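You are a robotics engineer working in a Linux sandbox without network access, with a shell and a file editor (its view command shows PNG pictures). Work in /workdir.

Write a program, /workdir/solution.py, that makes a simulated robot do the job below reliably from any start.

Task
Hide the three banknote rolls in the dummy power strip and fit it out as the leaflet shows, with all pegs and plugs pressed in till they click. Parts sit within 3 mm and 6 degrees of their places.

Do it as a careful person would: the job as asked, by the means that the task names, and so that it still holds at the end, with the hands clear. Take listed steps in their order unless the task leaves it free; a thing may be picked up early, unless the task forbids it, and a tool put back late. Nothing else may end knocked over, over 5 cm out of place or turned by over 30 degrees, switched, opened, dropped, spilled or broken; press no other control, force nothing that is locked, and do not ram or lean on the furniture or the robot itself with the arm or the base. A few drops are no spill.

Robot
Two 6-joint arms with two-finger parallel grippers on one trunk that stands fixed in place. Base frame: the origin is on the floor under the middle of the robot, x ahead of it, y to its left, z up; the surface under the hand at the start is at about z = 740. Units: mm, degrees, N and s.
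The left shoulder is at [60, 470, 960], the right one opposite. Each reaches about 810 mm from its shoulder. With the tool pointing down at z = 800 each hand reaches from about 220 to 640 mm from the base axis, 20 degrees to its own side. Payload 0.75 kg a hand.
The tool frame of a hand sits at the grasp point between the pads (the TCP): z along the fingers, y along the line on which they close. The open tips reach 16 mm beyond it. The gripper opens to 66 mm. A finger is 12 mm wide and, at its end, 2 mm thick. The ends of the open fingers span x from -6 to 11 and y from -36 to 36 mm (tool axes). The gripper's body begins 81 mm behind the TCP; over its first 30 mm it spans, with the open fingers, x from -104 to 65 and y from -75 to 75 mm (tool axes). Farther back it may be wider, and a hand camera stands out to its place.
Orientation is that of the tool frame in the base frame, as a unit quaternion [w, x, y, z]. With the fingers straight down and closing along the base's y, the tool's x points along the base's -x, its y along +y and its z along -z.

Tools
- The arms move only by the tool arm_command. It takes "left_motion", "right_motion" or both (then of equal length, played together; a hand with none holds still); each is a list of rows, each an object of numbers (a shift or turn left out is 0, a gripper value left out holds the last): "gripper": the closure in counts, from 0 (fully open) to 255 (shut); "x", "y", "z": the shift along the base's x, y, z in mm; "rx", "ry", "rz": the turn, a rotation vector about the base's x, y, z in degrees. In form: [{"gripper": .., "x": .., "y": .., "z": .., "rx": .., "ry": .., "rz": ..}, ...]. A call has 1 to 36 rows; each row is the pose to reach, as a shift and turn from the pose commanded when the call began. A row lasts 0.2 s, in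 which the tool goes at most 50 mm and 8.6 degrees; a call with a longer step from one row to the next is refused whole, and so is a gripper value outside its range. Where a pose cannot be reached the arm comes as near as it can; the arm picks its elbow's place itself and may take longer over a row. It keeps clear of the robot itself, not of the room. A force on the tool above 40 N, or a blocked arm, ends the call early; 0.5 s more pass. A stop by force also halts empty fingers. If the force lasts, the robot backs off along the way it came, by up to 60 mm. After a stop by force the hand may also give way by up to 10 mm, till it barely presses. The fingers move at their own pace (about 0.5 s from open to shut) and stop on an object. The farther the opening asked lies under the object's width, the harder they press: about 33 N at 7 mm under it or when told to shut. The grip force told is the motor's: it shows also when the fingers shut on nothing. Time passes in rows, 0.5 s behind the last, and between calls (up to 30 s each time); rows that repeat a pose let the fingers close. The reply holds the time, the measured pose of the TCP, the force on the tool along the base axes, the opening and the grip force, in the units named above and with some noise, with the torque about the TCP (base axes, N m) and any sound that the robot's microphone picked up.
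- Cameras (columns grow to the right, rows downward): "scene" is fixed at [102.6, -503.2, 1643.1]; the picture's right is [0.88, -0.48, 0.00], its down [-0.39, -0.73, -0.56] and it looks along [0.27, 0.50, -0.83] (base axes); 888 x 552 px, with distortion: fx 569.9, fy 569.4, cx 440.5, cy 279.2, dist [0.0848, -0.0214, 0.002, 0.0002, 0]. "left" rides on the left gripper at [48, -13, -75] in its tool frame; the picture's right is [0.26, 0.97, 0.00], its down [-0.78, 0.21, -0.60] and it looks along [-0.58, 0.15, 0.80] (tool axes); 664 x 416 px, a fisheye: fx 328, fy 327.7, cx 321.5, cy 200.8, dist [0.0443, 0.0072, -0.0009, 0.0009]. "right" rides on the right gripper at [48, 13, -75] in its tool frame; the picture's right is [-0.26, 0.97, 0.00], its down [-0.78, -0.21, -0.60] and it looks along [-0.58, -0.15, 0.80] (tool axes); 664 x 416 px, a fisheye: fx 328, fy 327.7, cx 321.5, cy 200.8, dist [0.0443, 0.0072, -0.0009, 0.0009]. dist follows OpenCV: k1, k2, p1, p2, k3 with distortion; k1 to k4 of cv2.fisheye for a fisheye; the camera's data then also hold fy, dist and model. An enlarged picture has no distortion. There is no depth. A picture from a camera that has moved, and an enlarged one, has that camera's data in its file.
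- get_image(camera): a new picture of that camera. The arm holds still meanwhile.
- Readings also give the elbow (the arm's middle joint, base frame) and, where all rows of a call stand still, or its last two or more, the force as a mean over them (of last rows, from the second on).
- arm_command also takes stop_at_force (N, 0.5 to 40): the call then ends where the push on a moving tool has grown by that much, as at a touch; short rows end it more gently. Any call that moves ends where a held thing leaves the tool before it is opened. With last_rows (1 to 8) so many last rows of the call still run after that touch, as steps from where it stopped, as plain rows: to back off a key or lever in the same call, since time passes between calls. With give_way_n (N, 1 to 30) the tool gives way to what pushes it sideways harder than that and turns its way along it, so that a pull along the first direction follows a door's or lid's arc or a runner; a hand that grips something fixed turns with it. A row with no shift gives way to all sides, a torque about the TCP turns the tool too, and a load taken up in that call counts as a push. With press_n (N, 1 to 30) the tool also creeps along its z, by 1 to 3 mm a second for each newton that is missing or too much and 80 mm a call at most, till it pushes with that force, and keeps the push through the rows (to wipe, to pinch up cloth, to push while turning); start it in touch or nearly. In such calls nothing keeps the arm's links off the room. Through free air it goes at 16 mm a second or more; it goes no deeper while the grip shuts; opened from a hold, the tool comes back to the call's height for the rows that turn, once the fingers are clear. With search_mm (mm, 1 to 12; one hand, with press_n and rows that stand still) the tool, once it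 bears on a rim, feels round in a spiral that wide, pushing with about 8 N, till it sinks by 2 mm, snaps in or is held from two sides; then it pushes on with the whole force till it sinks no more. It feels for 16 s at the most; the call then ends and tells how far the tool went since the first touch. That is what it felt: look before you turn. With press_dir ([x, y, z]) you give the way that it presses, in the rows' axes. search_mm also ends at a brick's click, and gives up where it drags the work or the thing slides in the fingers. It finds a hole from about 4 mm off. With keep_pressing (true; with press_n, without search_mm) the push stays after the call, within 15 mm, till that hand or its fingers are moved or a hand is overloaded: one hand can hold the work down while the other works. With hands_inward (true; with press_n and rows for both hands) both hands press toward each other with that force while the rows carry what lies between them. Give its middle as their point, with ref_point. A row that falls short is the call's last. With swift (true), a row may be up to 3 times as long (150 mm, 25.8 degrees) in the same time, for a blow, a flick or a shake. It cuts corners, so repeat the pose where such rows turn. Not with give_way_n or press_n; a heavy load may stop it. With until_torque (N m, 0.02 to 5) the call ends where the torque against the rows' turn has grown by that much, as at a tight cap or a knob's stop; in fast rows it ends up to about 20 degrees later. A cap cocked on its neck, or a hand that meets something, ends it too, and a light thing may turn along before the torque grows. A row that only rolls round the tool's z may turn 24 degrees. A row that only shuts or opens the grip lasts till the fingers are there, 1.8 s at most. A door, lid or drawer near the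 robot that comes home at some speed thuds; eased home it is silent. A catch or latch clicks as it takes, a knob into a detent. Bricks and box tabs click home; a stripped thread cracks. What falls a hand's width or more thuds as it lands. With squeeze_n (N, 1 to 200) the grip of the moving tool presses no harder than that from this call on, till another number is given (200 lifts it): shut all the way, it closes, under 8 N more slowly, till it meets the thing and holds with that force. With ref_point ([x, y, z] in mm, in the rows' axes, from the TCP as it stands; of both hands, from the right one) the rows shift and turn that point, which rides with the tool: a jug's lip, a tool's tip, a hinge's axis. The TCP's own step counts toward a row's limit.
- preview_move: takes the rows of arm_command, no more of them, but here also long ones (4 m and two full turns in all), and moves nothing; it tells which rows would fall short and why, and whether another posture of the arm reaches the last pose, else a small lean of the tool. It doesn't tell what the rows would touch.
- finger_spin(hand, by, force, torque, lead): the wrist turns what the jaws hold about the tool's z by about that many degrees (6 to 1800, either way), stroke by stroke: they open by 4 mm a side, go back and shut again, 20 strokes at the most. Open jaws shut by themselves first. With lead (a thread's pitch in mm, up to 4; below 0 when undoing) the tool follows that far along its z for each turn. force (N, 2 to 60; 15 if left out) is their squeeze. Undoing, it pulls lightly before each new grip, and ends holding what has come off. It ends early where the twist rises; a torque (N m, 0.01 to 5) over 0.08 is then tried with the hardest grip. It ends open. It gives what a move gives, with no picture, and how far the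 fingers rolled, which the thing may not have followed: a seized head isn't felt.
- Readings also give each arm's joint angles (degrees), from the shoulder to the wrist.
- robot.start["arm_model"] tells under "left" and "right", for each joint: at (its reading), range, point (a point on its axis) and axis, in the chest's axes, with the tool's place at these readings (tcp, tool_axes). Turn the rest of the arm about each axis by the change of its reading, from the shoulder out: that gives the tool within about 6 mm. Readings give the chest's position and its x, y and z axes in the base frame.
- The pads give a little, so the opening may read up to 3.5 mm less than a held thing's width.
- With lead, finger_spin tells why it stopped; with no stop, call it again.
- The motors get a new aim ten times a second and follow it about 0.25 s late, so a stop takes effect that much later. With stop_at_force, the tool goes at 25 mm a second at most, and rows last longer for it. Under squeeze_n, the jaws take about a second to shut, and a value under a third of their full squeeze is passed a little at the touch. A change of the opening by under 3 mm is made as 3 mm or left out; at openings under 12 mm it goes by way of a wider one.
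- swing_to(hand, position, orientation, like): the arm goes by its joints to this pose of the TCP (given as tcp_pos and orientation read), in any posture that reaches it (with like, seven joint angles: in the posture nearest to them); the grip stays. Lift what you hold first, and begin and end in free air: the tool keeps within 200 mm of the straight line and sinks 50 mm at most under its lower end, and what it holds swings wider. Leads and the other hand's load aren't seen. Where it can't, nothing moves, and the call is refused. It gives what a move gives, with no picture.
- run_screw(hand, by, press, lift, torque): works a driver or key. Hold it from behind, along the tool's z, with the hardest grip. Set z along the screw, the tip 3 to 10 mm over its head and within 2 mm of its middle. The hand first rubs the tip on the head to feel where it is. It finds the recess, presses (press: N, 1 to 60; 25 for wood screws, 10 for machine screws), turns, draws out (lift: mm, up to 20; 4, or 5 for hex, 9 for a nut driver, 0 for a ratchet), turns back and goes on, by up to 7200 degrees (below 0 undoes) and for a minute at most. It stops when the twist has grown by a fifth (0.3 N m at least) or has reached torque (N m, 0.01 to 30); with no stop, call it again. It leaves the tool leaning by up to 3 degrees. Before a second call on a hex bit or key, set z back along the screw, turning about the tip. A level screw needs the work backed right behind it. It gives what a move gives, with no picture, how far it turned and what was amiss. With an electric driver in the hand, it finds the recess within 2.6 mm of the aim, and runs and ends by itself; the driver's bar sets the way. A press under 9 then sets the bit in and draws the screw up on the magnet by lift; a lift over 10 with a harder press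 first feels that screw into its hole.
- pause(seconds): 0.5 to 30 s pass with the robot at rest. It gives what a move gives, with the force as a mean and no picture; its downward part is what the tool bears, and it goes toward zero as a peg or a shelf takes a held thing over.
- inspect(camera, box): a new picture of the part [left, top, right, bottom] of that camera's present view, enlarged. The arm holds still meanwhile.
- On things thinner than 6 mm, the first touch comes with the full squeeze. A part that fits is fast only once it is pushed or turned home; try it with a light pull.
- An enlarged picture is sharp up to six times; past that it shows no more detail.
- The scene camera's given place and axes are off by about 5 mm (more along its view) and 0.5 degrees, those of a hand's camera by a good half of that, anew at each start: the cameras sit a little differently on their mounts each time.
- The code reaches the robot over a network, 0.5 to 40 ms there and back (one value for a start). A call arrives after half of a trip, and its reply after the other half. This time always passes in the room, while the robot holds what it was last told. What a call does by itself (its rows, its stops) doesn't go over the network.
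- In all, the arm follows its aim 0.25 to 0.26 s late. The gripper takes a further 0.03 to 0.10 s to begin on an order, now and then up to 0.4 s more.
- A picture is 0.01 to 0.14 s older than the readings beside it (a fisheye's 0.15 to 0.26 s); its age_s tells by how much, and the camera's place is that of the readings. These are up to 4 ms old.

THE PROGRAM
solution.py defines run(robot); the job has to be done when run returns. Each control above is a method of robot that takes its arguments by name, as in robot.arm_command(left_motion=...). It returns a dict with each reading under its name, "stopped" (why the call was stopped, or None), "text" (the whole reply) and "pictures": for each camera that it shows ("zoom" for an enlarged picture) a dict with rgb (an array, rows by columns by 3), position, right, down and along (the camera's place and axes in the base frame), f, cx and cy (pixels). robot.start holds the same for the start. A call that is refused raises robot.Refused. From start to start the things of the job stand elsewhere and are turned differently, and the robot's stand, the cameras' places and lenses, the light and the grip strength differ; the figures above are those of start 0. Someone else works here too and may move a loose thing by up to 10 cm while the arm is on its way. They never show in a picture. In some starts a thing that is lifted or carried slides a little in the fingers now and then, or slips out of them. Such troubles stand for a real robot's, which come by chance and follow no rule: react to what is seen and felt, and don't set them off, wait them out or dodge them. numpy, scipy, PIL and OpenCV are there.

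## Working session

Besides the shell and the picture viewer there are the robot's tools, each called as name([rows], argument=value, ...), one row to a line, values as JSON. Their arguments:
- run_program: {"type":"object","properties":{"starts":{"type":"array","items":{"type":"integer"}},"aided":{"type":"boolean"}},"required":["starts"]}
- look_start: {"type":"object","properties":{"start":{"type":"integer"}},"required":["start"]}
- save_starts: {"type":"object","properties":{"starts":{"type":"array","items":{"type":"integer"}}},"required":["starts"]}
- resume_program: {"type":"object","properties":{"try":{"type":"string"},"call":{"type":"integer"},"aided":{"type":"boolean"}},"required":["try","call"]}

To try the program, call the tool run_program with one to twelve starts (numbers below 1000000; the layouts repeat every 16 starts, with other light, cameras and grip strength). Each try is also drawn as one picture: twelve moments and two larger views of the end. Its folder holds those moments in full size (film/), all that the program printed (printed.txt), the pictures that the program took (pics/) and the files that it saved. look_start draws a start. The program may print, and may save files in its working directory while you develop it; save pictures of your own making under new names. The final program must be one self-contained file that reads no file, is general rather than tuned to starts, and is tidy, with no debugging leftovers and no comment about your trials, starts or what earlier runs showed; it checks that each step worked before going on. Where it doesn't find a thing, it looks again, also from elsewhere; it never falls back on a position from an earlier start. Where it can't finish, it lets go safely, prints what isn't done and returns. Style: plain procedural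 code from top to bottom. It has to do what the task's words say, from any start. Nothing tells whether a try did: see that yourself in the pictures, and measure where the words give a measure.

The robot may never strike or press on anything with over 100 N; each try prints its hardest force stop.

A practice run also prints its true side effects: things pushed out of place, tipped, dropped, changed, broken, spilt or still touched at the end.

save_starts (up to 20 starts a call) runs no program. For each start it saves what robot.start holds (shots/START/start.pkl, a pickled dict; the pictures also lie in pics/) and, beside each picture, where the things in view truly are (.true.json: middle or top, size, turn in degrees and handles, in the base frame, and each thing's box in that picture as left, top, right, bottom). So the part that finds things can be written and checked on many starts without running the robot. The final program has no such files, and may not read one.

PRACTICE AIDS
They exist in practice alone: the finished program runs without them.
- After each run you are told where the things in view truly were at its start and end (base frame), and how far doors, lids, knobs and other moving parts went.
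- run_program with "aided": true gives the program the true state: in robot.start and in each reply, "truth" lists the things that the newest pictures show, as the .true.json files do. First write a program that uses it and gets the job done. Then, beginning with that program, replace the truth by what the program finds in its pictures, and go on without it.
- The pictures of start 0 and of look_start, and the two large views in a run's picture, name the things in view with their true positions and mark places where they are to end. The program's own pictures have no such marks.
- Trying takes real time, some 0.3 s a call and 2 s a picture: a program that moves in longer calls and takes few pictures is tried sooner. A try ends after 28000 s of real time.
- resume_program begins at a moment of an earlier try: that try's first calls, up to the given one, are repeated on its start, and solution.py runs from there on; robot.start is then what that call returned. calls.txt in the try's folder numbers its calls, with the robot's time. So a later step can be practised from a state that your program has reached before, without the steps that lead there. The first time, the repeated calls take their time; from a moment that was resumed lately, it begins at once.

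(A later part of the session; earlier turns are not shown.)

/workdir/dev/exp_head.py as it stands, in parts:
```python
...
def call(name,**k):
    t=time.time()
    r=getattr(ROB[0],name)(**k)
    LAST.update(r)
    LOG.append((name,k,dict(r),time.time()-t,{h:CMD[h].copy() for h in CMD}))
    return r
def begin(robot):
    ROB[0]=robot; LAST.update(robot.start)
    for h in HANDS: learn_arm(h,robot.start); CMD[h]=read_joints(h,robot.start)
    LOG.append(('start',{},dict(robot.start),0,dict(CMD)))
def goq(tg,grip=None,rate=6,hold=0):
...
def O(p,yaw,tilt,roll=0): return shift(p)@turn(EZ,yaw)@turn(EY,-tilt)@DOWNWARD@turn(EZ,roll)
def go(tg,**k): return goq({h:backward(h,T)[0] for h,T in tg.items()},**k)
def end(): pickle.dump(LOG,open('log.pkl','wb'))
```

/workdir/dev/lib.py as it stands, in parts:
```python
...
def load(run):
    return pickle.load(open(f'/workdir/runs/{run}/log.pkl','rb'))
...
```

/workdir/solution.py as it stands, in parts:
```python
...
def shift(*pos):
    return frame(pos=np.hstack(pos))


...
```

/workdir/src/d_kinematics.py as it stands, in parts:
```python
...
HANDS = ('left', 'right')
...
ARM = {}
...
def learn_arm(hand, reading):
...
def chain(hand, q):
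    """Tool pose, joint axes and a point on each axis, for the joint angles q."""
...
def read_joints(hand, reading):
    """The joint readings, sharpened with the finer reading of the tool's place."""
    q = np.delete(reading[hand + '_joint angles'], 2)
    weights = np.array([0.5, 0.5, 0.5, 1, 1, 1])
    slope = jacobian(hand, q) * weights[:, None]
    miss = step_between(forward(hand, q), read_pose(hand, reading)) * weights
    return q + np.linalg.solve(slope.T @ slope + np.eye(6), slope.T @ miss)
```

```bash
cd /workdir; cat src/b_parts.py src/c_vision.py
```

```text
# ---------------------------------------------------------------- the things of the job
# The board's frame lies on its surface under the middle of the strip's base,
# with y along the strip toward its dark end.

PITCH = 54.0
PEG_HOLE = 148.0
BASE_TOP = 30.0
TABLE = -8.0
PLUG_HOLDERS = [(x, y) for x in (30, -65) for y in (-240, -325)]
PEG_HOLDERS = [(-170, -240), (-170, -300)]
STICK_HOLDER = (-170, -365, 13)
ROLL_CRADLES = [(x, 245) for x in (40, -20, -80)]


def add_cradle(shape, x, y, floor, colour):
    for end in (-1, 1):
        add_box(shape, (x - 6, y + 35 * end - 1.5, floor), (x + 6, y + 35 * end + 1.5, floor + 11), colour, without=(-1,))
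        for side in (-1, 1):
            post = np.array([x + 13.3 * side, y + 21.5 * end, floor])
            add_solid(shape, post - (1.5, 1.5, 0), post + (1.5, 1.5, 11))


def board_shape():
    shape = new_shape()
    add_box(shape, (-234, -419.3, TABLE), (84, 419.3, 0), 'wood', 0, 6, solid=False, without=(-1,))
    add_solid(shape, (-234, -419.3, TABLE), (84, 419.3, 0))
    add_opening(shape, -75, 0, 154, 414.2, 0, 'wood', pitch=6)
    add_patch(shape, (-222, -407, 0), (72, 407, 0), EZ, 'board', 20)
    add_box(shape, (-29, -162, 0), (29, 162, BASE_TOP), 'none', 0, 4, solid=False, without=(-1,))
    add_opening(shape, 0, 0, 26.6, 134.2, BASE_TOP, 'none', pitch=4)
    add_solid(shape, (-29, -162, 0), (29, 162, 3))
    for side in (-1, 1):
        add_solid(shape, (27.8 * side - 1.2, -162, 0), (27.8 * side + 1.2, 162, BASE_TOP))
        add_solid(shape, (-29, PEG_HOLE * side - 14, 0), (29, PEG_HOLE * side + 14, BASE_TOP))
        add_ring(shape, 0, PEG_HOLE * side, BASE_TOP, 3.4, 'none')
        add_edge(shape, (29 * side, -138, 0), (29 * side, 138, 0), side * EX, -EZ, 'white', 0, 4)
        add_patch(shape, (29 * side, -130, 8), (29 * side, 130, 26), side * EX, 'white', 12)
    add_patch(shape, (-25, -158, BASE_TOP), (25, -138, BASE_TOP), EZ, 'white', 8)
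    add_patch(shape, (-25, 138, BASE_TOP), (25, 158, BASE_TOP), EZ, 'black', 8)
    for x, y in PLUG_HOLDERS:
        add_box(shape, (x - 13, y - 18, 0), (x + 13, y + 18, 20), 'wood', 0.4, 4)
        for side in (-1, 1):
            add_ring(shape, x, y + 9.5 * side, 20, 3, 'none')
    for x, y in PEG_HOLDERS:
        add_box(shape, (x - 11, y - 11, 0), (x + 11, y + 11, 35), 'wood', 0.4, 4)
        add_ring(shape, x, y, 35, 3.8, 'none')
    x, y, z = STICK_HOLDER
    add_box(shape, (x - 9, y - 13, 0), (x + 9, y + 13, z), 'wood', 0.4, 4)
    return finished(shape)


def deck_shape():
    shape = new_shape()
    add_box(shape, (-29, -162, 4.6), (29, 162, 16), 'grey', 0, 4, solid=False)
    add_solid(shape, (-26, -133, 0), (26, 133, 5))
    add_solid(shape, (-29, -162, 5), (29, 162, 10))
    add_grid(shape, 21.5, 10, 16, 'grey')
    return finished(shape)


def face_frame_shape():
    shape = new_shape()
    add_box(shape, (-29, -162, 0), (29, 162, 12), 'white', 0, 4, solid=False)
    add_grid(shape, 19.2, 0, 12, 'white')
    return finished(shape)


def add_grid(shape, half, bottom, top, colour):
    """The rails, ribs and pierced ends round a row of five square openings."""
    borders = [-162] + [k * PITCH + side * half for k in range(-2, 3) for side in (-1, 1)] + [162]
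    for y0, y1 in zip(borders[::2], borders[1::2]):
        add_solid(shape, (-29, y0, bottom), (29, y1, top))
        add_patch(shape, (-24, y0 + 2, top), (24, y1 - 2, top), EZ, colour, 10)
    for k in range(-2, 3):
        add_opening(shape, 0, k * PITCH, half, half, top, colour, pitch=4)
    for side in (-1, 1):
        low, high = sorted((side * half, side * 29))
        add_solid(shape, (low, -162, bottom), (high, 162, top))
        add_patch(shape, (low + 2, -160, top), (high - 2, 160, top), EZ, colour, 10)
        add_ring(shape, 0, side * PEG_HOLE, top, 3.7, 'none')


def insert_shape(colour):
    shape = new_shape()
    add_box(shape, (-21, -21, 0), (21, 21, 6), colour, 0.5)
    add_box(shape, (-18.5, -18.5, 6), (18.5, 18.5, 23.5), colour, 0.3, without=(-1,))
    if colour == 'black':
        add_box(shape, (-12, -8, 22.5), (12, 8, 27.6), 'red', 1, without=(-1,))
    else:
        for side in (-1, 1):
            add_ring(shape, 0, 9.5 * side, 23.5, 2.45, 'none', pitch=1.2)
    return finished(shape)


def roll_shape():
    shape = new_shape()
    add_turned(shape, 0, 0, [(-32.3, 10), (-31.3, 11), (31.3, 11), (32.3, 10)], 'note')
    for side in (-1, 1):
        add_ring(shape, 0, 0, 32.2 * side, 10.4, 'note', side, 1)
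    return finished(shape)


def peg_shape():
    shape = new_shape()
    add_turned(shape, 0, 0, [(-34.6, 1), (-31.6, 2.9), (0, 2.9)], 'black', 1.5)
    add_turned(shape, 0, 0, [(0, 8.9), (10, 8.9)], 'black', 1.5)
    add_ring(shape, 0, 0, -34.6, 1, 'black', -1, 1, 1)
    add_ring(shape, 0, 0, 0, 8.8, 'black', -1, 1)
    add_ring(shape, 0, 0, 10, 8.8, 'black', 1, 1)
    return finished(shape)


def plug_shape(name):
    shape = new_shape()
    for side in (-1, 1):
        add_turned(shape, 0, 9.5 * side, [(-19, 0.8), (-17, 2), (0, 2)], 'steel', 1.5)
        add_ring(shape, 0, 9.5 * side, -19, 0.8, 'steel', -1, 1, 1)
    if name == 'charger':
        add_box(shape, (-13, -18, 0), (13, 18, 42), 'white', 0.7)
        add_opening(shape, 0, 0, 2.75, 6.4, 42, 'none', pitch=1.5)
    elif name == 'adaptor':
        add_box(shape, (-16, -21, 0), (16, 21, 48), 'black', 3)
    elif name == 'repeller':
        add_box(shape, (-20, -20, 0), (20, 20, 30), 'teal', 4)
    else:
        dome = [(23 + 19 * np.sin(a), 19 * np.cos(a)) for a in np.radians(np.arange(0, 89, 11))]
        add_turned(shape, 0, 0, [(0, 20), (18, 20)], 'pink')
        add_turned(shape, 0, 0, [(18, 19)] + dome, 'white')
        add_ring(shape, 0, 0, 0, 20, 'pink', -1, 1)
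        add_ring(shape, 0, 0, 18, 20, 'pink', 1, 1)
        add_patch(shape, (-13, -13, 0), (13, 13, 0), -EZ, 'pink', 6)
    return finished(shape)


def stick_shape():
    shape = new_shape()
    add_box(shape, (-2.25, -6, -11), (2.25, 6, 0), 'steel', 0, 1.5, without=(1,))
    add_box(shape, (-4.5, -8.5, 0), (4.5, 8.5, 22), 'purple', 1, 2)
    add_box(shape, (-4.5, -8.5, 22), (4.5, 8.5, 46), 'white', 2.5, 2)
    return finished(shape)
# ---------------------------------------------------------------- cameras


def new_view(picture):
    axes = np.array([picture['right'], picture['down'], picture['along']], float).T
    u, _, vt = np.linalg.svd(axes)
    rgb = np.asarray(picture['rgb'])
    return {'pose': frame(u @ vt, picture['position']), 'rgb': rgb,
            'log': np.log(rgb.astype(np.float32) + 16),
            'focal': np.array([picture['f'], picture.get('fy', picture['f'])], float),
            'centre': np.array([picture['cx'], picture['cy']], float),
            'model': picture.get('model'), 'dist': picture.get('dist')}


def distorted(view, xy):
    r2 = np.sum(xy ** 2, -1, keepdims=True)
    k = view['dist']
    if view['model'] == 'fisheye':
        r = np.sqrt(r2) + 1e-9
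        t = np.arctan(r)
        return xy / r * t * (1 + k[0] * t ** 2 + k[1] * t ** 4 + k[2] * t ** 6 + k[3] * t ** 8)
    if view['model'] == 'radial':
        r2 = np.minimum(r2, 2.0)
        tangential = 2 * xy[..., :1] * xy[..., 1:] * [k[2], k[3]] + (r2 + 2 * xy ** 2) * [k[3], k[2]]
        return xy * (1 + k[0] * r2 + k[1] * r2 ** 2 + k[4] * r2 ** 3) + tangential
    return xy


def project(view, points):
    local = apply(inverse(view['pose']), points)
    return distorted(view, local[..., :2] / np.maximum(local[..., 2:], 1.0)) * view['focal'] + view['centre']


def rays(view, pixels):
    target = (np.asarray(pixels, float) - view['centre']) / view['focal']
    xy = target.copy()
    for _ in range(40):
        xy += target - distorted(view, xy)
    return unit(np.c_[xy, np.ones(len(xy))]) @ view['pose'][:3, :3].T


def in_picture(view, pixels, margin=3):
    height, width = view['rgb'].shape[:2]
    return np.all((pixels > margin) & (pixels < np.array([width, height]) - 1 - margin), -1)


def sample(image, pixels):
    flat = np.asarray(pixels, np.float32).reshape(-1, 2)
    padded = np.resize(flat, (len(flat) // 512 + 1, 512, 2))
    values = cv2.remap(image, padded, None, cv2.INTER_LINEAR, borderMode=cv2.BORDER_REPLICATE)
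    return values.reshape((-1,) + image.shape[2:])[:len(flat)].reshape(pixels.shape[:-1] + image.shape[2:])


def hidden(points, eye, bodies):
    """Which points have a solid of the (shape, pose) pairs between them and the eye."""
    blocked = np.zeros(len(points), bool)
    for shape, pose in bodies:
        solids = shape['solids']
        start, end = apply(inverse(pose), points), apply(inverse(pose), eye)
        way = end - start
        way[np.abs(way) < 1e-6] = 1e-6
        low, high = (solids[:, :3] - solids[:, 3:6]).min(0), (solids[:, :3] + solids[:, 3:6]).max(0)
        a, b = (low - start) / way, (high - start) / way
        near = np.flatnonzero(~blocked & (np.minimum(a, b).max(1).clip(0) < np.maximum(a, b).min(1).clip(None, 1)))
        start, way = start[near, None] - solids[:, :3], way[near, None]
        a, b = (-solids[:, 3:6] - start) / way, (solids[:, 3:6] - start) / way
        enter, leave = np.minimum(a, b).max(2).clip(0), np.maximum(a, b).min(2).clip(None, 1)
        speed2 = np.sum(way[..., :2] ** 2, -1)
        closest = np.clip(-np.sum(start[..., :2] * way[..., :2], -1) / speed2, enter, np.maximum(enter, leave))
        radial = np.linalg.norm(start[..., :2] + closest[..., None] * way[..., :2], axis=-1)
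        blocked[near] = np.any((enter < leave) & ((solids[:, 6] == 0) | (radial < solids[:, 3])), 1)
    return blocked


def contour(shape, eye):
    """Edge samples as seen from the eye (shape's frame): points, normals, colours, outline flags, facing flags."""
    edges = shape['edges']
    sight = unit(eye - edges[:, :3])
    face_a, face_b = np.sum(edges[:, 6:9] * sight, 1), np.sum(edges[:, 9:12] * sight, 1)
    bisector = unit(edges[:, 6:9] + edges[:, 9:12])
    normal = np.cross(edges[:, 3:6], sight)
    clear = np.linalg.norm(normal, axis=1) > 0.25
    normal = unit(normal) * np.where(np.sum(normal * bisector, 1) < 0, -1, 1)[:, None]
    outline = np.minimum(face_a, face_b) <= 0
    facing = clear & np.where(outline, np.maximum(face_a, face_b) > 0.03,
                              (np.minimum(face_a, face_b) > 0.15) & (edges[:, 12] < 1.6))
    points = edges[:, :3] + edges[:, 12:13] * np.where(outline[:, None], normal, bisector)
    found = [(points, normal, edges[:, 13], outline, facing)]
    turned = shape['outlines']
    sight = eye - turned[:, :3]
    cosine = (turned[:, 3] - turned[:, 5] * sight[:, 2] / turned[:, 4]) / (np.hypot(sight[:, 0], sight[:, 1]) + 1e-6)
    for side in (-1, 1):
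        angle = np.arctan2(sight[:, 1], sight[:, 0]) + side * np.arccos(cosine.clip(-1, 1))
        radial = np.c_[np.cos(angle), np.sin(angle), 0 * angle]
        found.append((turned[:, :3] + turned[:, 3:4] * radial, turned[:, 4:5] * radial + turned[:, 5:6] * EZ,
                      turned[:, 6], np.ones(len(turned), bool), np.abs(cosine) < 0.98))
    return [np.concatenate(column) for column in zip(*found)]


def visible_edges(view, shape, pose, others):
    eye = view['pose'][:3, 3]
    points, normals, colours, outline, facing = contour(shape, apply(inverse(pose), eye))
    points, normals = apply(pose, points), normals @ pose[:3, :3].T
    keep = np.flatnonzero(facing & in_picture(view, project(view, points))
                          & (unit(points - eye) @ view['pose'][:3, 2] > 0.3))
    lifted = points[keep] + 0.5 * normals[keep] * outline[keep, None] + 1.0 * unit(eye - points[keep])
    keep = keep[~hidden(lifted, eye, [(shape, pose)] + others)]
    return {'index': keep, 'points': points[keep], 'normals': normals[keep],
            'colours': colours[keep].astype(int), 'outline': outline[keep]}


def find_edges(view, edges, reach):
    """For each edge sample, the offset (pixels, along its normal) of the best step in the picture."""
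    pixels = project(view, edges['points'])
    across = project(view, edges['points'] + 0.1 * edges['normals']) - pixels
    across = unit(across)
    along = across[:, ::-1] * [1, -1]
    stride = max(0.7, reach / 10)
    offsets = stride * np.arange(-int(reach / stride) - 3, int(reach / stride) + 4)
    grid = pixels[:, None] + offsets[:, None] * across[:, None]
    profile = sum(sample(view['log'], grid + t * along[:, None]) for t in (-2, -1, 0, 1, 2)) / 5
    strength = np.linalg.norm(profile[:, 3:] + profile[:, 2:-1] - profile[:, 1:-2] - profile[:, :-3], axis=2) / 2
    offsets = (offsets[1:-2] + offsets[2:-1]) / 2
    inner = strength[:, 1:-1]
    peaks = (inner >= strength[:, :-2]) & (inner > strength[:, 2:])
    merit = peaks * np.tanh(inner / 0.4) * np.exp(-(offsets[1:-1] / reach) ** 2)
    best, rows = np.argmax(merit, 1) + 1, np.arange(len(pixels))
    before, peak, after = (strength[rows, best + d] for d in (-1, 0, 1))
    offset = offsets[best] + stride * np.clip(0.5 * (before - after) / np.minimum(before - 2 * peak + after, -1e-6), -1, 1)
    weight = np.clip((peak - 0.04) / 0.2, 0, 1) * (merit[rows, best - 1] > 0)
    return pixels, across, offset, weight


def pixel_slopes(view, points, pivot):
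    """Pixel motion per mm of shift and per degree of turn of the points about the pivot."""
    pixels = project(view, points)
    moves = [axis + 0 * points for axis in np.eye(3)]
    moves += [np.radians(np.cross(axis, points - pivot)) for axis in np.eye(3)]
    return np.stack([(project(view, points + 0.01 * move) - pixels) / 0.01 for move in moves], -1)


def edge_distances(view):
    """For eight directions, each pixel's distance from the nearest edge that runs that way."""
    if 'distances' not in view:
        smooth = cv2.GaussianBlur(view['log'], (0, 0), 0.9)
        dx, dy = cv2.Sobel(smooth, -1, 1, 0), cv2.Sobel(smooth, -1, 0, 1)
        xx, yy, xy = np.sum(dx * dx, 2), np.sum(dy * dy, 2), np.sum(dx * dy, 2)
        angle, strength = 0.5 * np.arctan2(2 * xy, xx - yy), 500 * np.sqrt(xx + yy)
        ridge = cv2.Canny((strength * np.cos(angle)).astype(np.int16), (strength * np.sin(angle)).astype(np.int16),
                          110, 220, L2gradient=True) > 0
        view['distances'] = np.stack([
            cv2.distanceTransform((~(ridge & (np.abs(np.cos(angle - k * np.pi / 8)) > 0.93))).astype(np.uint8),
                                  cv2.DIST_L2, 3).clip(0, 60) for k in range(8)])
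    return view['distances']


def edge_agreement(view, edges, pixels, blur):
    """Share of the edge samples, drawn at these pixels, that lie on an edge of their own direction."""
    across = project(view, edges['points'] + 0.1 * edges['normals']) - project(view, edges['points'])
    bins = np.round(np.arctan2(across[:, 1], across[:, 0]) * 8 / np.pi).astype(int) % 8
    distances = edge_distances(view)
    height, width = distances.shape[1:]
    column, row = np.moveaxis(np.rint(pixels).astype(np.int32), -1, 0)
    inside = (column >= 0) & (column < width) & (row >= 0) & (row < height)
    gap = distances[bins, row.clip(0, height - 1), column.clip(0, width - 1)]
    return np.where(inside, 1 / (1 + (gap / blur) ** 2), 0.3).mean(-1)


def thinned(edges, count):
    keep = np.unique(np.linspace(0, len(edges['points']) - 1, count).astype(int))
    return {key: column[keep] for key, column in edges.items()}


def joined_edges(view, bodies, others):
    found = [visible_edges(view, *body, bodies[:i] + bodies[i + 1:] + others) for i, body in enumerate(bodies)]
    return {key: np.concatenate([edges[key] for edges in found]) for key in found[0]}


def search_motion(view, edges, pivot, covariance, count=1500):
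    """The motion of the edge samples about the pivot, within the covariance, that lays them on the picture's edges."""
    edges = thinned(edges, 300)
    root = np.linalg.cholesky(covariance + 1e-6 * np.eye(6))
    random = np.random.default_rng(0)
    spread_px = np.sqrt(np.median(np.sum((pixel_slopes(view, edges['points'], pivot) @ root) ** 2, (1, 2))))
    tries, scatter = 1.2 * random.normal(size=(count, 6)), 0.5
    tries[0] = 0
    while True:
        steps = tries @ root.T
        rots = Rotation.from_rotvec(steps[:, 3:], degrees=True).as_matrix()
        moved = (edges['points'] - pivot) @ np.swapaxes(rots, 1, 2) + (pivot + steps[:, None, :3])
        blur = max(1.2, 0.5 * scatter * spread_px)
        score = edge_agreement(view, edges, project(view, moved), blur) - 0.003 * np.sum(tries ** 2, 1)
        best = np.argsort(-score)[:max(8, int(60 * scatter))]
        if blur <= 1.2:
            return steps[best[0]]
        scatter *= 0.62
        parents = tries[best]
        tries = np.vstack([parents, parents[random.integers(len(parents), size=count // 2)]
                           + scatter * random.normal(size=(count // 2, 6))])


def moved_about(pose, pivot, step):
    return nudged(shift(pivot), step) @ shift(-pivot) @ pose


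def refine(view, camera, fixed, free, screens, reaches=(5, 3.5, 2.5, 2)):
    """Fit the camera's pose and the poses of the free bodies to the picture's edges.

    camera is (pivot, prior pose, covariance), or None where it is known; free holds
    (shape, pose, prior pose, covariance); screens only hide. Returns the free bodies' poses,
    the covariance of all unknowns and, per free body and for the fixed ones, how well their edges matched.
    """
    pivot, camera_prior, camera_covariance = camera or (np.zeros(3), view['pose'], 1e-8 * np.eye(6))
    poses = [pose for _, pose, _, _ in free]
    size = 6 * (len(free) + 1)
    for reach in reaches:
        information, pull = np.zeros((size, size)), np.zeros(size)
        tool = inverse(camera_prior) @ shift(pivot)
        priors = [(view['pose'] @ tool, shift(pivot), camera_covariance)]
        priors += [(pose, prior, covariance) for pose, (_, _, prior, covariance) in zip(poses, free)]
        for i, (pose, prior, covariance) in enumerate(priors):
            block = slice(6 * i, 6 * i + 6)
            information[block, block] = np.linalg.inv(covariance + 1e-8 * np.eye(6))
            pull[block] = information[block, block] @ step_between(pose, prior)
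        centre = priors[0][0][:3, 3]
        bodies = [(body[0], pose) for body, pose in zip(free, poses)]
        groups = [([body], bodies[:i] + bodies[i + 1:] + fixed) for i, body in enumerate(bodies)]
        groups += [(fixed, bodies)] if camera and fixed else []
        matches = []
        for i, (group, others) in enumerate(groups):
            edges = joined_edges(view, group, others + screens)
            if len(edges['points']) < 4:
                matches.append((0, 0.0))
                continue
            _, across, offset, weight = find_edges(view, edges, reach)
            rows = np.zeros((len(offset), size))
            rows[:, :6] = -np.einsum('ni,nij->nj', across, pixel_slopes(view, edges['points'], centre))
            if i < len(free):
                rows[:, 6 * i + 6:6 * i + 12] = np.einsum('ni,nij->nj', across,
                                                          pixel_slopes(view, edges['points'], poses[i][:3, 3]))
            per_mm = view['focal'][0] / np.linalg.norm(edges['points'] - view['pose'][:3, 3], axis=1)
            noise = np.hypot(0.5, 0.2 * per_mm)
            matches.append((len(offset), np.mean((np.abs(offset) < 1.8 * noise) & (weight > 0.1))))
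            weight = weight / (1 + (offset / np.maximum(0.35 * reach, noise)) ** 2) ** 2 / (2 * noise) ** 2
            information += rows.T @ (rows * weight[:, None])
            pull += rows.T @ (offset * weight)
        step = np.linalg.solve(information, pull).reshape(-1, 6)
        view['pose'] = moved_about(view['pose'], centre, step[0])
        poses = [nudged(pose, move) for pose, move in zip(poses, step[1:])]
    return poses, np.linalg.inv(information), matches
```

```bash
cd /workdir; cat src/d_kinematics.py dev/lib.py dev/exp_head.py dev/camfit.py dev/mont.py
```

```text
# ---------------------------------------------------------------- arm kinematics

HANDS = ('left', 'right')
SIDE = {'left': 1, 'right': -1}
ARM = {}
DOWNWARD = frame(np.diag([-1.0, 1, -1]))


def learn_arm(hand, reading):
    model = reading['arm_model'][hand]
    points, angles = np.array(model['point']), model['at']
    upper = points[3] - points[1]
    ARM[hand] = {'shoulder': points[1] + np.round(reading['chest position']),
                 'upper': np.linalg.norm(upper), 'fore': np.linalg.norm(points[5] - points[3]),
                 'tool': np.linalg.norm(model['tcp'] - points[5]),
                 'crook': np.degrees(np.arctan2(np.hypot(*upper[:2]), upper[2])) - angles[1],
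                 'range': np.delete(model['range'], 2, 0)}


def spin(axis, degrees):
    """Rotation matrices about a coordinate axis (0, 1 or 2) for an array of angles."""
    c, s = np.cos(np.radians(degrees)), np.sin(np.radians(degrees))
    i, j = (axis + 1) % 3, (axis + 2) % 3
    rot = np.zeros(np.shape(degrees) + (3, 3))
    rot[..., axis, axis], rot[..., i, i], rot[..., j, j], rot[..., j, i], rot[..., i, j] = 1, c, c, s, -s
    return rot


def chain(hand, q):
    """Tool pose, joint axes and a point on each axis, for the joint angles q."""
    arm, side = ARM[hand], SIDE[hand]
    waist = spin(2, -side * q[0])
    elbow = arm['shoulder'] + arm['upper'] * (waist @ spin(1, q[1] + arm['crook']))[:, 2]
    fore = waist @ spin(1, q[1] + q[2] - 90)
    wrist = elbow + arm['fore'] * fore[:, 0]
    rolled = fore @ spin(0, -side * q[3])
    tool = rolled @ spin(1, q[4]) @ spin(0, -side * q[5]) @ spin(1, 90)
    axes = [-side * EZ, waist[:, 1], waist[:, 1], -side * fore[:, 0], rolled[:, 1], -side * tool[:, 2]]
    points = [arm['shoulder'], arm['shoulder'], elbow, wrist, wrist, wrist]
    return frame(tool, wrist + arm['tool'] * tool[:, 2]), np.array(axes), np.array(points)


def forward(hand, q):
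    return chain(hand, q)[0]


def jacobian(hand, q, point=None):
    """Shift (mm) of the point and turn (degrees) of the tool per degree of each joint."""
    pose, axes, points = chain(hand, q)
    lever = (pose[:3, 3] if point is None else point) - points
    return np.vstack([np.radians(np.cross(axes, lever)).T, axes.T])


def backward(hand, poses):
    """Joint angles (elbow up, wrist bent downward) for an array of tool poses, and the reach to spare."""
    arm, side = ARM[hand], SIDE[hand]
    wrist = poses[..., :3, 3] - arm['tool'] * poses[..., :3, 2] - arm['shoulder']
    level, span = np.hypot(wrist[..., 0], wrist[..., 1]), np.linalg.norm(wrist, axis=-1)
    a, b = arm['upper'], arm['fore']
    bend = np.degrees(np.arccos(np.clip((span ** 2 - a * a - b * b) / (2 * a * b), -1, 1)))
    lift = np.degrees(np.arccos(np.clip((span ** 2 + a * a - b * b) / (2 * a * span), -1, 1)))
    azimuth = np.degrees(np.arctan2(wrist[..., 1], wrist[..., 0]))
    shoulder = np.degrees(np.arctan2(level, wrist[..., 2])) - lift - arm['crook']
    elbow = bend + arm['crook']
    fore = spin(2, azimuth) @ spin(1, shoulder + elbow - 90)
    rest = np.swapaxes(fore, -1, -2) @ poses[..., :3, :3] @ spin(1, -90)
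    pitch = np.degrees(np.arccos(np.clip(rest[..., 0, 0], -1, 1)))
    roll_a = np.degrees(np.arctan2(rest[..., 1, 0], -rest[..., 2, 0]))
    roll_b = np.degrees(np.arctan2(rest[..., 0, 1], rest[..., 0, 2]))
    return np.stack([-side * azimuth, shoulder, elbow, -side * roll_a, pitch, -side * roll_b], -1), a + b - span


def read_pose(hand, reading):
    w, x, y, z = reading[hand + '_orientation']
    return frame(Rotation.from_quat([x, y, z, w]).as_matrix(), reading[hand + '_tcp_pos'])


def read_joints(hand, reading):
    """The joint readings, sharpened with the finer reading of the tool's place."""
    q = np.delete(reading[hand + '_joint angles'], 2)
    weights = np.array([0.5, 0.5, 0.5, 1, 1, 1])
    slope = jacobian(hand, q) * weights[:, None]
    miss = step_between(forward(hand, q), read_pose(hand, reading)) * weights
    return q + np.linalg.solve(slope.T @ slope + np.eye(6), slope.T @ miss)
import pickle,sys,glob,json,time
for _f in ['a_geometry','b_parts','c_vision','d_kinematics']:
    exec(compile(open(f'/workdir/src/{_f}.py').read(),f'/workdir/src/{_f}.py','exec'))
np.set_printoptions(suppress=True,precision=2,linewidth=200)
def load(run):
    return pickle.load(open(f'/workdir/runs/{run}/log.pkl','rb'))
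def draw(view,bodies,others=[],scale=1):
    im=view['rgb'][...,::-1].copy()
    if scale!=1: im=cv2.resize(im,None,fx=scale,fy=scale,interpolation=cv2.INTER_CUBIC)
    for i,(s,p) in enumerate(bodies):
        e=visible_edges(view,s,p,bodies[:i]+bodies[i+1:]+others)
        for u,o in zip((project(view,e['points'])+.5)*scale-.5,e['outline']):
            cv2.circle(im,(int(u[0]*16),int(u[1]*16)),16,(255,0,255) if o else (0,255,255),-1,cv2.LINE_AA,4)
    return im
from mont import mont
import pickle, time
LOG=[]; ROB=[None]; CMD={}; LAST={}
def call(name,**k):
    t=time.time()
    r=getattr(ROB[0],name)(**k)
    LAST.update(r)
    LOG.append((name,k,dict(r),time.time()-t,{h:CMD[h].copy() for h in CMD}))
    return r
def begin(robot):
    ROB[0]=robot; LAST.update(robot.start)
    for h in HANDS: learn_arm(h,robot.start); CMD[h]=read_joints(h,robot.start)
    LOG.append(('start',{},dict(robot.start),0,dict(CMD)))
def goq(tg,grip=None,rate=6,hold=0):
    N=max(1,int(np.ceil(max(max(np.abs(q-CMD[h]).max()/rate,np.abs(q-CMD[h]).sum()/8,np.abs(q-CMD[h])[:3].sum()/3.5) for h,q in tg.items()))))
    q0={h:CMD[h].copy() for h in tg}
    for a in range(0,N,18):
        k={}
        for h,q in tg.items():
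            T0=forward(h,CMD[h]); rows=[]
            for i in list(range(a,min(N,a+18)))+[min(N,a+18)-1]*hold:
                CMD[h]=q0[h]+(q-q0[h])*(i+1)/N
                rows.append(dict(zip(('x','y','z','rx','ry','rz'),map(float,step_between(T0,forward(h,CMD[h])))),**({} if grip is None else {'gripper':grip})))
            k[h+'_motion']=rows
        r=call('arm_command',**k)
        if r['stopped']: print('STOPPED',r['stopped'])
    return r
def O(p,yaw,tilt,roll=0): return shift(p)@turn(EZ,yaw)@turn(EY,-tilt)@DOWNWARD@turn(EZ,roll)
def go(tg,**k): return goq({h:backward(h,T)[0] for h,T in tg.items()},**k)
def end(): pickle.dump(LOG,open('log.pkl','wb'))
from lib import *
def truth_bodies(T):
    dk=np.array([t for t in T if t['name']=='socket deck'][0]['centre']); o=dk+[93,0,-8]
    B=[(board_shape(),shift(o))]
    for t in T:
        c=np.array(t['centre']); n=t['name']
        if n=='socket deck': B.append((deck_shape(),shift(c-[0,0,8])))
        elif n=='face frame': B.append((face_frame_shape(),shift(c-[0,0,6])@turn(EZ,t['yaw']+90)))
        elif 'roll' in n: B.append((roll_shape(),shift(c)@turn(EX,90)))
    return B
if __name__=='__main__':
  for run in sys.argv[1:]:
    L=load(run); B=truth_bodies(L[0][2]['truth']); out=[]; ims=[]
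    for h in HANDS: learn_arm(h,L[0][2])
    last=None
    for l in L[1:]:
        if l[0]=='arm_command': last=l; continue
        if l[0]!='get_image' or l[1]['camera']=='scene': continue
        h=l[1]['camera']; v=new_view(l[2]['pictures'][h]); tool=read_pose(h,last[2]); prior=v['pose'].copy(); piv=tool[:3,3]
        C=np.diag([6,6,6,3,3,3.])**2; t=time.time()
        e=joined_edges(v,B,[]); px=project(v,e['points']); dark=sample(v['log'].mean(2),px)<np.log(16+45); e={k:a[~(dark&(px[:,1]>90))] for k,a in e.items()}
        if len(e['points'])<30: continue
        s=search_motion(v,e,piv,C,3000)
        v['pose']=inverse(moved_about(frame(),piv,s))@prior
        _,cov,m=refine(v,(piv,prior,C),B,[],[],(6,4,3,2,2,2))
        true=v['pose']@inverse(prior)@tool; d=step_between(tool,true); q=read_joints(h,last[2])
        out.append(dict(h=h,q=q,tool=tool,true=true,cov=cov,m=m,cam=v['pose'],prior=prior,cmd=last[4][h],F=last[2][h+'_ft_force'],M=last[2][h+'_moment']))
        if len(out)%12==1: ims.append(draw(v,B))
    pickle.dump(out,open(f'camfit_{run}.pkl','wb'))
    mont(ims,'v.png',3,.8)
import cv2, numpy as np, sys
def mont(fs,out,cols=2,scale=1.0):
    ims=[cv2.imread(f) if isinstance(f,str) else f for f in fs]
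    if scale!=1: ims=[cv2.resize(i,None,fx=scale,fy=scale,interpolation=cv2.INTER_AREA if scale<1 else cv2.INTER_CUBIC) for i in ims]
    H=max(i.shape[0] for i in ims); W=max(i.shape[1] for i in ims)
    rows=(len(ims)+cols-1)//cols
    o=np.zeros((rows*H,cols*W,3),np.uint8)
    for k,i in enumerate(ims):
        y,x=k//cols*H,k%cols*W
        o[y:y+i.shape[0],x:x+i.shape[1]]=i
        if isinstance(fs[k],str): cv2.putText(o,fs[k].split('/')[-1][:-4],(x+4,y+14),0,0.45,(0,255,255),1)
    cv2.imwrite(out,o)
if __name__=='__main__':
    mont(sys.argv[3:],'/workdir/dev/v.png',int(sys.argv[1]),float(sys.argv[2]))
```

```bash
cd /workdir; ls start0/pics shots/0 shots/0/pics runs/006_start4 runs/006_start4/pics | head -120; cat runs/006_start4/calls.txt | head -30; cat dev/hull.py
```

```text
runs/006_start4:
calls.txt
film
film.png
log.pkl
pics
printed.txt
solution.py

runs/006_start4/pics:
000_left.json
000_left.png
000_right.json
000_right.png
000_scene.json
000_scene.png
007_left.json
007_left.png
009_left.json
009_left.png
011_left.json
011_left.png
013_left.json
013_left.png
016_left.json
016_left.png
018_left.json
018_left.png
020_left.json
020_left.png
022_left.json
022_left.png
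025_left.json
025_left.png
027_left.json
027_left.png
029_left.json
029_left.png
031_left.json
031_left.png
034_left.json
034_left.png
036_left.json
036_left.png
038_left.json
038_left.png
040_left.json
040_left.png
043_left.json
043_left.png
045_left.json
045_left.png
047_left.json
047_left.png
049_left.json
049_left.png
052_left.json
052_left.png
054_left.json
054_left.png
056_left.json
056_left.png
058_left.json
058_left.png
061_left.json
061_left.png
063_left.json
063_left.png
065_left.json
065_left.png
067_left.json
067_left.png
070_left.json
070_left.png
072_left.json
072_left.png
074_left.json
074_left.png
076_left.json
076_left.png
079_left.json
079_left.png
081_left.json
081_left.png
083_left.json
083_left.png
085_left.json
085_left.png
088_left.json
088_left.png
092_scene.json
092_scene.png
096_zoom.json
096_zoom.png
097_zoom.json
097_zoom.png
099_zoom.json
099_zoom.png
100_zoom.json
100_zoom.png
102_zoom.json
102_zoom.png
103_zoom.json
103_zoom.png
106_zoom.json
106_zoom.png
107_zoom.json
107_zoom.png
109_zoom.json
109_zoom.png
110_zoom.json
110_zoom.png
112_zoom.json
112_zoom.png
113_zoom.json
113_zoom.png
116_zoom.json
116_zoom.png
117_zoom.json
117_zoom.png
1 4.2 s arm_command
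2 7.3 s arm_command
3 12.2 s arm_command
4 16.1 s arm_command
5 16.1 s get_image
6 17.4 s arm_command
7 17.4 s get_image
8 18.7 s arm_command
9 18.7 s get_image
10 20.0 s arm_command
11 20.0 s get_image
12 21.3 s arm_command
13 21.3 s get_image
14 22.7 s arm_command
15 22.7 s get_image
16 24.0 s arm_command
17 24.0 s get_image
18 25.3 s arm_command
19 25.3 s get_image
20 26.6 s arm_command
21 26.6 s get_image
22 27.9 s arm_command
23 27.9 s get_image
24 29.2 s arm_command
25 29.2 s get_image
26 30.6 s arm_command
27 30.6 s get_image
28 31.9 s arm_command
29 31.9 s get_image
30 33.2 s arm_command
from camfit import *
from scipy.optimize import minimize
L=load('006_start4')
for h in HANDS: learn_arm(h,L[0][2])
B=truth_bodies(L[0][2]['truth'])
sv=new_view([l for l in L if l[0]=='get_image' and l[1]['camera']=='scene'][0][2]['pictures']['scene']); prior=sv['pose'].copy(); piv=prior[:3,3]
C=np.diag([5,5,5,.5,.5,.5])**2
s=search_motion(sv,joined_edges(sv,B,[]),piv,C); sv['pose']=inverse(moved_about(frame(),piv,s))@prior
print(refine(sv,(piv,prior,C),B,[],[],(4,3,2,2,2))[2],step_between(prior,sv['pose']))
V=[]
for l in L:
    if l[0]=='arm_command': last=l
    if l[0]=='inspect' and last[2]['left_grip_width']>60:
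        v=new_view(l[2]['pictures']['zoom']); v['pose']=sv['pose']; v['q']=read_joints('left',last[2])
        g=v['rgb'].astype(float).mean(2); v['m']=np.clip((105-g)/30+.5,0,1).astype(np.float32); V.append(v)
dq=np.array([-.17,.03,-.57,.66,-.38,2.19])
def carve(P,x):
    occ=np.ones(len(P),np.float32)
    for v in V:
        T=nudged(forward('left',v['q']+dq),np.r_[x[:3],x[3],x[4],0]); u=project(v,apply(T,P))
        occ=np.minimum(occ,np.where(in_picture(v,u),sample(v['m'],u),1))
    return occ
def grid(xs,ys,zs): return np.stack(np.meshgrid(xs,ys,zs,indexing='ij'),-1)
G=grid(np.arange(-36,36,1.5),np.r_[np.arange(-62,-24,1.5),np.arange(24,62,1.5)],np.arange(-45,22,3)).reshape(-1,3)
side=sv['pose'][:3,0]; fw=np.cross(EZ,side)
mk=lambda p:np.r_[side*p[0],fw[:2]*p[1]]
r=minimize(lambda p:-carve(G,mk(p)).sum(),np.zeros(2),method='Nelder-Mead',options=dict(initial_simplex=np.vstack([np.zeros(2),np.diag([1,.5])]),maxfev=40))
x=mk(r.x); print(x,r.fun)
xs,ys,zs=np.arange(-125,80,1.),np.arange(-85,86,1.),np.arange(-190,24,1.)
occ=np.stack([carve(grid(xs,ys,[z]).reshape(-1,3),x).reshape(len(xs),len(ys)) for z in zs],-1)>.5
np.savez_compressed('hull.npz',occ=occ)
for z in list(range(20,-20,-3))+list(range(-20,-170,-10)):
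    o=occ[:,:,list(zs).index(z)]; t='z%d'%z
    for nm,m in (('+',ys>15),('-',ys<-15),('mid',abs(ys)<=25)):
        a=o&m[None,:]
        if a.any(): t+=' %s x[%d %d] y[%d %d]'%(nm,xs[a.any(1)].min(),xs[a.any(1)].max(),ys[a.any(0)].min(),ys[a.any(0)].max())
    print(t)
ims=[cv2.resize((a*255).astype(np.uint8),None,fx=2,fy=2,interpolation=0) for a in (occ.any(1).T,occ.any(0).T,occ[:,:,:115].any(2))]
mont([cv2.cvtColor(i,cv2.COLOR_GRAY2BGR) for i in ims],'v.png',3)
```

View /workdir/start0/pics/000_scene.png

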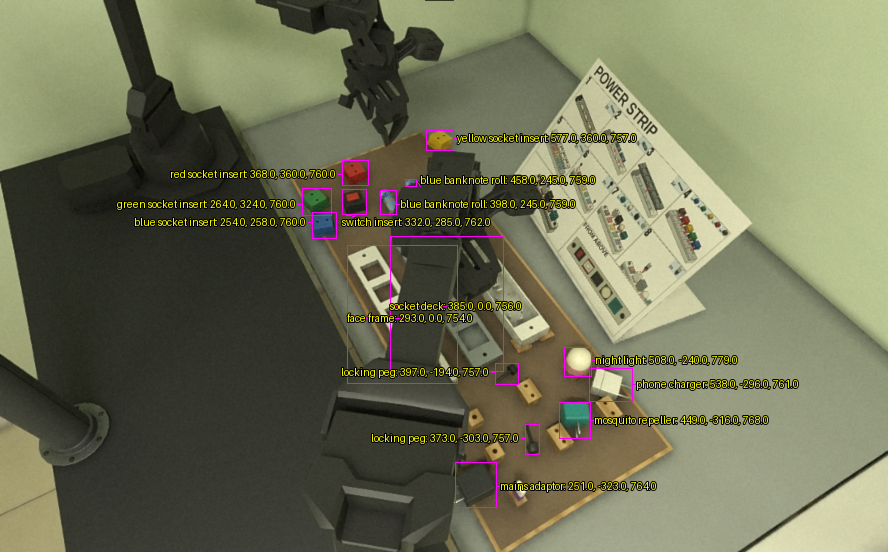

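View /workdir/start0/pics/000_left.png

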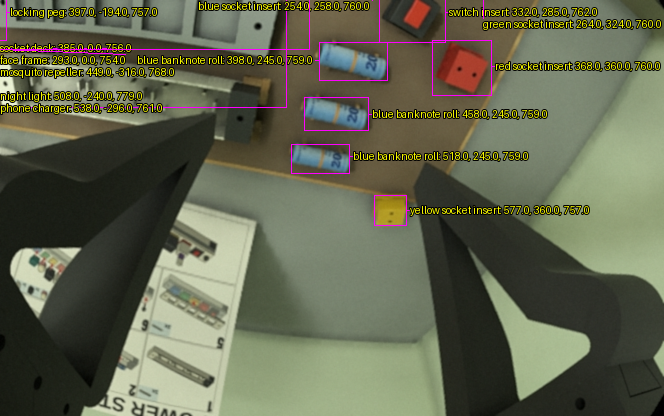

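```bash
cd /workdir/dev; cat > t.py <<'E'
from lib import *
L=load('006_start4')
for h in HANDS: learn_arm(h,L[0][2])
print(L[6][2]['text']); print({k:v for k,v in L[6][2].items() if k not in('text','pictures','truth')})
print(ARM['left'])
print(L[7][2].keys(), L[7][2]['text'])
for run in ['006_start4','005_start0','005_start9','005_start14']:
  L=load(run)
  for h in HANDS: learn_arm(h,L[0][2])
  for h in HANDS:
    E=[];T=[];Q=[]
    for l in L[1:]:
        if l[0]!='arm_command': continue
        if l[2]['stopped']: break
        if h+'_motion' not in l[1]: continue
        q=read_joints(h,l[2]); p,ax,pt=chain(h,q)
        F=np.array(l[2][h+'_ft_force']);M=np.array(l[2][h+'_moment'])
        tau=np.sum(np.cross(ax,(p[:3,3]-pt)/1000)*F,1)+ax@M
        E.append(l[4][h]-q);T.append(tau);Q.append(q)
    if len(E)<10: continue
    E=np.array(E);T=np.array(T)
    print(run,h,len(E))
    for j in range(6):
        c=np.polyfit(T[:,j],E[:,j],1); print('  j',j,'deg/Nm %.3f off %.2f res %.3f'%(c[0],c[1],np.std(E[:,j]-np.polyval(c,T[:,j]))),'tau range',np.percentile(T[:,j],[5,95]))
E
python t.py
```

```text
clock: 17.4
left_tcp_pos: [449.4, 172.9, 868.5]
left_orientation: [0.069, 0.303, 0.95, 0.043]
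left_ft_force: [-7.3, 7.2, 1.1]
left_mean force: [-7.1, 6.69, 1.54]
left_moment: [-0.03, -0.12, -0.01]
left_grip_width: 66.1
left_grasp_force: 0.0
left_joint angles: [40.4, 29.3, 0.0, 85.7, -8.8, 59.9, 9.1]
left_elbow: [210.9, 341.0, 1191.8]
right_tcp_pos: [300.7, -419.8, 1052.7]
right_orientation: [-0.005, 0.003, 1.0, 0.003]
right_ft_force: [5.2, 2.2, 2.5]
right_mean force: [5.86, 1.81, 1.6]
right_moment: [-0.1, 0.19, 0.0]
right_grip_width: 66.1
right_grasp_force: 0.1
right_joint angles: [11.4, -21.1, 0.0, 112.7, 0.5, 88.9, 11.6]
right_elbow: [8.9, -480.0, 1260.9]
left joints allow a turn about the tool's z of: [180.0, -160.0]
chest position: [0.1, 0.0, 960.1]
chest axes: [[1.0, 0.0, 0.0], [0.0, 1.0, 0.0], [0.0, 0.0, 1.0]]
{'stopped': None, 'clock': 17.4, 'left_tcp_pos': [449.4, 172.9, 868.5], 'left_orientation': [0.069, 0.303, 0.95, 0.043], 'left_ft_force': [-7.3, 7.2, 1.1], 'left_mean force': [-7.1, 6.69, 1.54], 'left_moment': [-0.03, -0.12, -0.01], 'left_grip_width': 66.1, 'left_grasp_force': 0.0, 'left_joint angles': [40.4, 29.3, 0.0, 85.7, -8.8, 59.9, 9.1], 'left_elbow': [210.9, 341.0, 1191.8], 'right_tcp_pos': [300.7, -419.8, 1052.7], 'right_orientation': [-0.005, 0.003, 1.0, 0.003], 'right_ft_force': [5.2, 2.2, 2.5], 'right_mean force': [5.86, 1.81, 1.6], 'right_moment': [-0.1, 0.19, 0.0], 'right_grip_width': 66.1, 'right_grasp_force': 0.1, 'right_joint angles': [11.4, -21.1, 0.0, 112.7, 0.5, 88.9, 11.6], 'right_elbow': [8.9, -480.0, 1260.9], "left joints allow a turn about the tool's z of": [180.0, -160.0], 'chest position': [0.1, 0.0, 960.1], 'chest axes': [[1.0, 0.0, 0.0], [0.0, 1.0, 0.0], [0.0, 0.0, 1.0]]}
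{'shoulder': array([ 60., 470., 960.]), 'upper': np.float64(305.8830168544831), 'fore': np.float64(300.03073175926494), 'tool': np.float64(199.8154398438719), 'crook': np.float64(11.218828116164573), 'range': array([[-175.,  175.],
       [-104.,   70.],
       [   2.,  178.],
       [-175.,  175.],
       [-105.,  126.],
       [-175.,  175.]])}
dict_keys(['stopped', 'text', 'taken', 'truth', 'pictures']) taken
006_start4 left 67
  j 0 deg/Nm -0.175 off 0.27 res 0.213 tau range [-0.5   0.57]
  j 1 deg/Nm -0.182 off -0.52 res 0.596 tau range [-1.3   2.47]
  j 2 deg/Nm -0.077 off 0.02 res 0.750 tau range [-3.9   3.85]
  j 3 deg/Nm -0.251 off -0.86 res 0.605 tau range [-0.17  0.23]
  j 4 deg/Nm -0.148 off -0.50 res 0.821 tau range [-2.59  2.6 ]
  j 5 deg/Nm -0.185 off 0.78 res 0.514 tau range [-0.07  0.07]
005_start9 left 83
  j 0 deg/Nm -0.039 off 0.40 res 0.325 tau range [-1.5   1.47]
  j 1 deg/Nm -0.292 off 0.48 res 0.910 tau range [-1.55  1.63]
  j 2 deg/Nm -0.158 off -0.10 res 0.526 tau range [-3.75  4.49]
  j 3 deg/Nm -0.025 off -1.37 res 1.530 tau range [-0.52  0.55]
  j 4 deg/Nm 0.203 off -0.64 res 0.798 tau range [-2.52  2.95]
  j 5 deg/Nm -3.274 off 1.54 res 1.615 tau range [-0.08  0.08]
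005_start9 right 73
  j 0 deg/Nm 0.043 off 0.28 res 0.294 tau range [-1.45  0.98]
  j 1 deg/Nm 0.100 off -0.19 res 1.017 tau range [-2.25  3.22]
  j 2 deg/Nm -0.092 off -0.27 res 1.067 tau range [-5.41  6.99]
  j 3 deg/Nm 0.688 off -0.56 res 0.646 tau range [-0.38  0.31]
  j 4 deg/Nm -0.024 off -0.21 res 1.026 tau range [-3.95  5.45]
  j 5 deg/Nm 3.605 off 0.44 res 0.530 tau range [-0.05  0.08]
```

```bash
cd /workdir; cat > dev/e1.py <<'E'
def run(robot):
    begin(robot)
    try:
        dk=np.array([t for t in robot.start['truth'] if t['name']=='socket deck'][0]['centre']); o=dk+[93,0,-8]
        go({'right':O((300,-420,1050),0,0)})
        h='left'
        for T in (O(o+[-170,350,150],0,0),O(o+[0,60,130],0,45),):
            go({h:T},grip=255)
            for s in (0.5,0.5,1,2,5,10): call('pause',seconds=s)
            sg=np.array([1,1,-1,1,1,1])
            for d,n in ((1,16),(-1,24),(1,24)):
                for i in range(n): goq({h:CMD[h]+0.14*d*sg},hold=1)
                for s in (0.5,1,3): call('pause',seconds=s)
        T=O(o+[0,148,60],0,30)
        go({h:T})
        for i in range(26):
            r=go({h:shift(0,0,-1.5*i)@T},hold=2)
            if r['stopped']: break
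        go({h:shift(0,0,40)@T})
    finally: end()
E
cat src/[a-d]*.py dev/exp_head.py dev/e1.py > solution.py
```

```text
(no output)
```

run_program(starts=[4], aided=true)

```text
start 4: the program ran to its end; ended at 247 s after 191 calls; force stops 0; side effects: none; picture: runs/007_start4/film.png
truly, at the start (base frame, mm): blue banknote roll middle [618.0, 245.0, 759.0], turned 0.0 degrees; blue banknote roll middle [558.0, 245.0, 759.0], turned 0.0 degrees; blue banknote roll middle [498.0, 245.0, 759.0], turned 0.0 degrees; socket deck middle [485.0, 0.0, 756.0], turned -90.0 degrees; switch insert middle [429.0, 235.0, 762.0], turned 151.0 degrees; red socket insert middle [475.0, 404.0, 760.0], turned 69.0 degrees; yellow socket insert middle [658.0, 322.0, 760.0], turned 64.0 degrees; green socket insert middle [389.0, 402.0, 760.0], turned 170.0 degrees; blue socket insert middle [556.0, 411.0, 760.0], turned 11.0 degrees; face frame middle [393.0, 0.0, 754.0], turned -90.0 degrees; locking peg middle [505.0, -264.0, 757.0], turned 64.0 degrees; locking peg middle [386.0, -199.0, 757.0], turned 23.0 degrees; phone charger middle [692.0, -333.0, 756.0], turned -45.0 degrees; mains adaptor middle [488.0, -406.0, 764.0], turned -6.0 degrees; night light middle [711.0, -250.0, 761.0], turned -24.0 degrees; mosquito repeller middle [485.0, -349.0, 768.0], turned -6.0 degrees
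truly, at the end (base frame, mm): blue banknote roll middle [615.0, 251.0, 759.0], turned 0.0 degrees; blue banknote roll middle [555.0, 251.0, 759.0], turned 0.0 degrees; blue banknote roll middle [495.0, 250.0, 759.0], turned 0.0 degrees; socket deck middle [483.0, 5.0, 756.0], turned -90.0 degrees; switch insert middle [426.0, 240.0, 762.0], turned 151.0 degrees; red socket insert middle [471.0, 409.0, 760.0], turned 69.0 degrees; yellow socket insert middle [655.0, 328.0, 760.0], turned 65.0 degrees; green socket insert middle [385.0, 407.0, 760.0], turned 170.0 degrees; blue socket insert middle [552.0, 417.0, 760.0], turned 11.0 degrees; face frame middle [391.0, 5.0, 754.0], turned -90.0 degrees; locking peg middle [502.0, -257.0, 755.0], turned 115.0 degrees; locking peg middle [385.0, -194.0, 757.0], turned 23.0 degrees; phone charger middle [693.0, -331.0, 756.0], turned -51.0 degrees; mains adaptor middle [488.0, -401.0, 764.0], turned -5.0 degrees; night light middle [711.0, -250.0, 761.0], turned -24.0 degrees; mosquito repeller middle [484.0, -343.0, 768.0], turned -6.0 degrees
```

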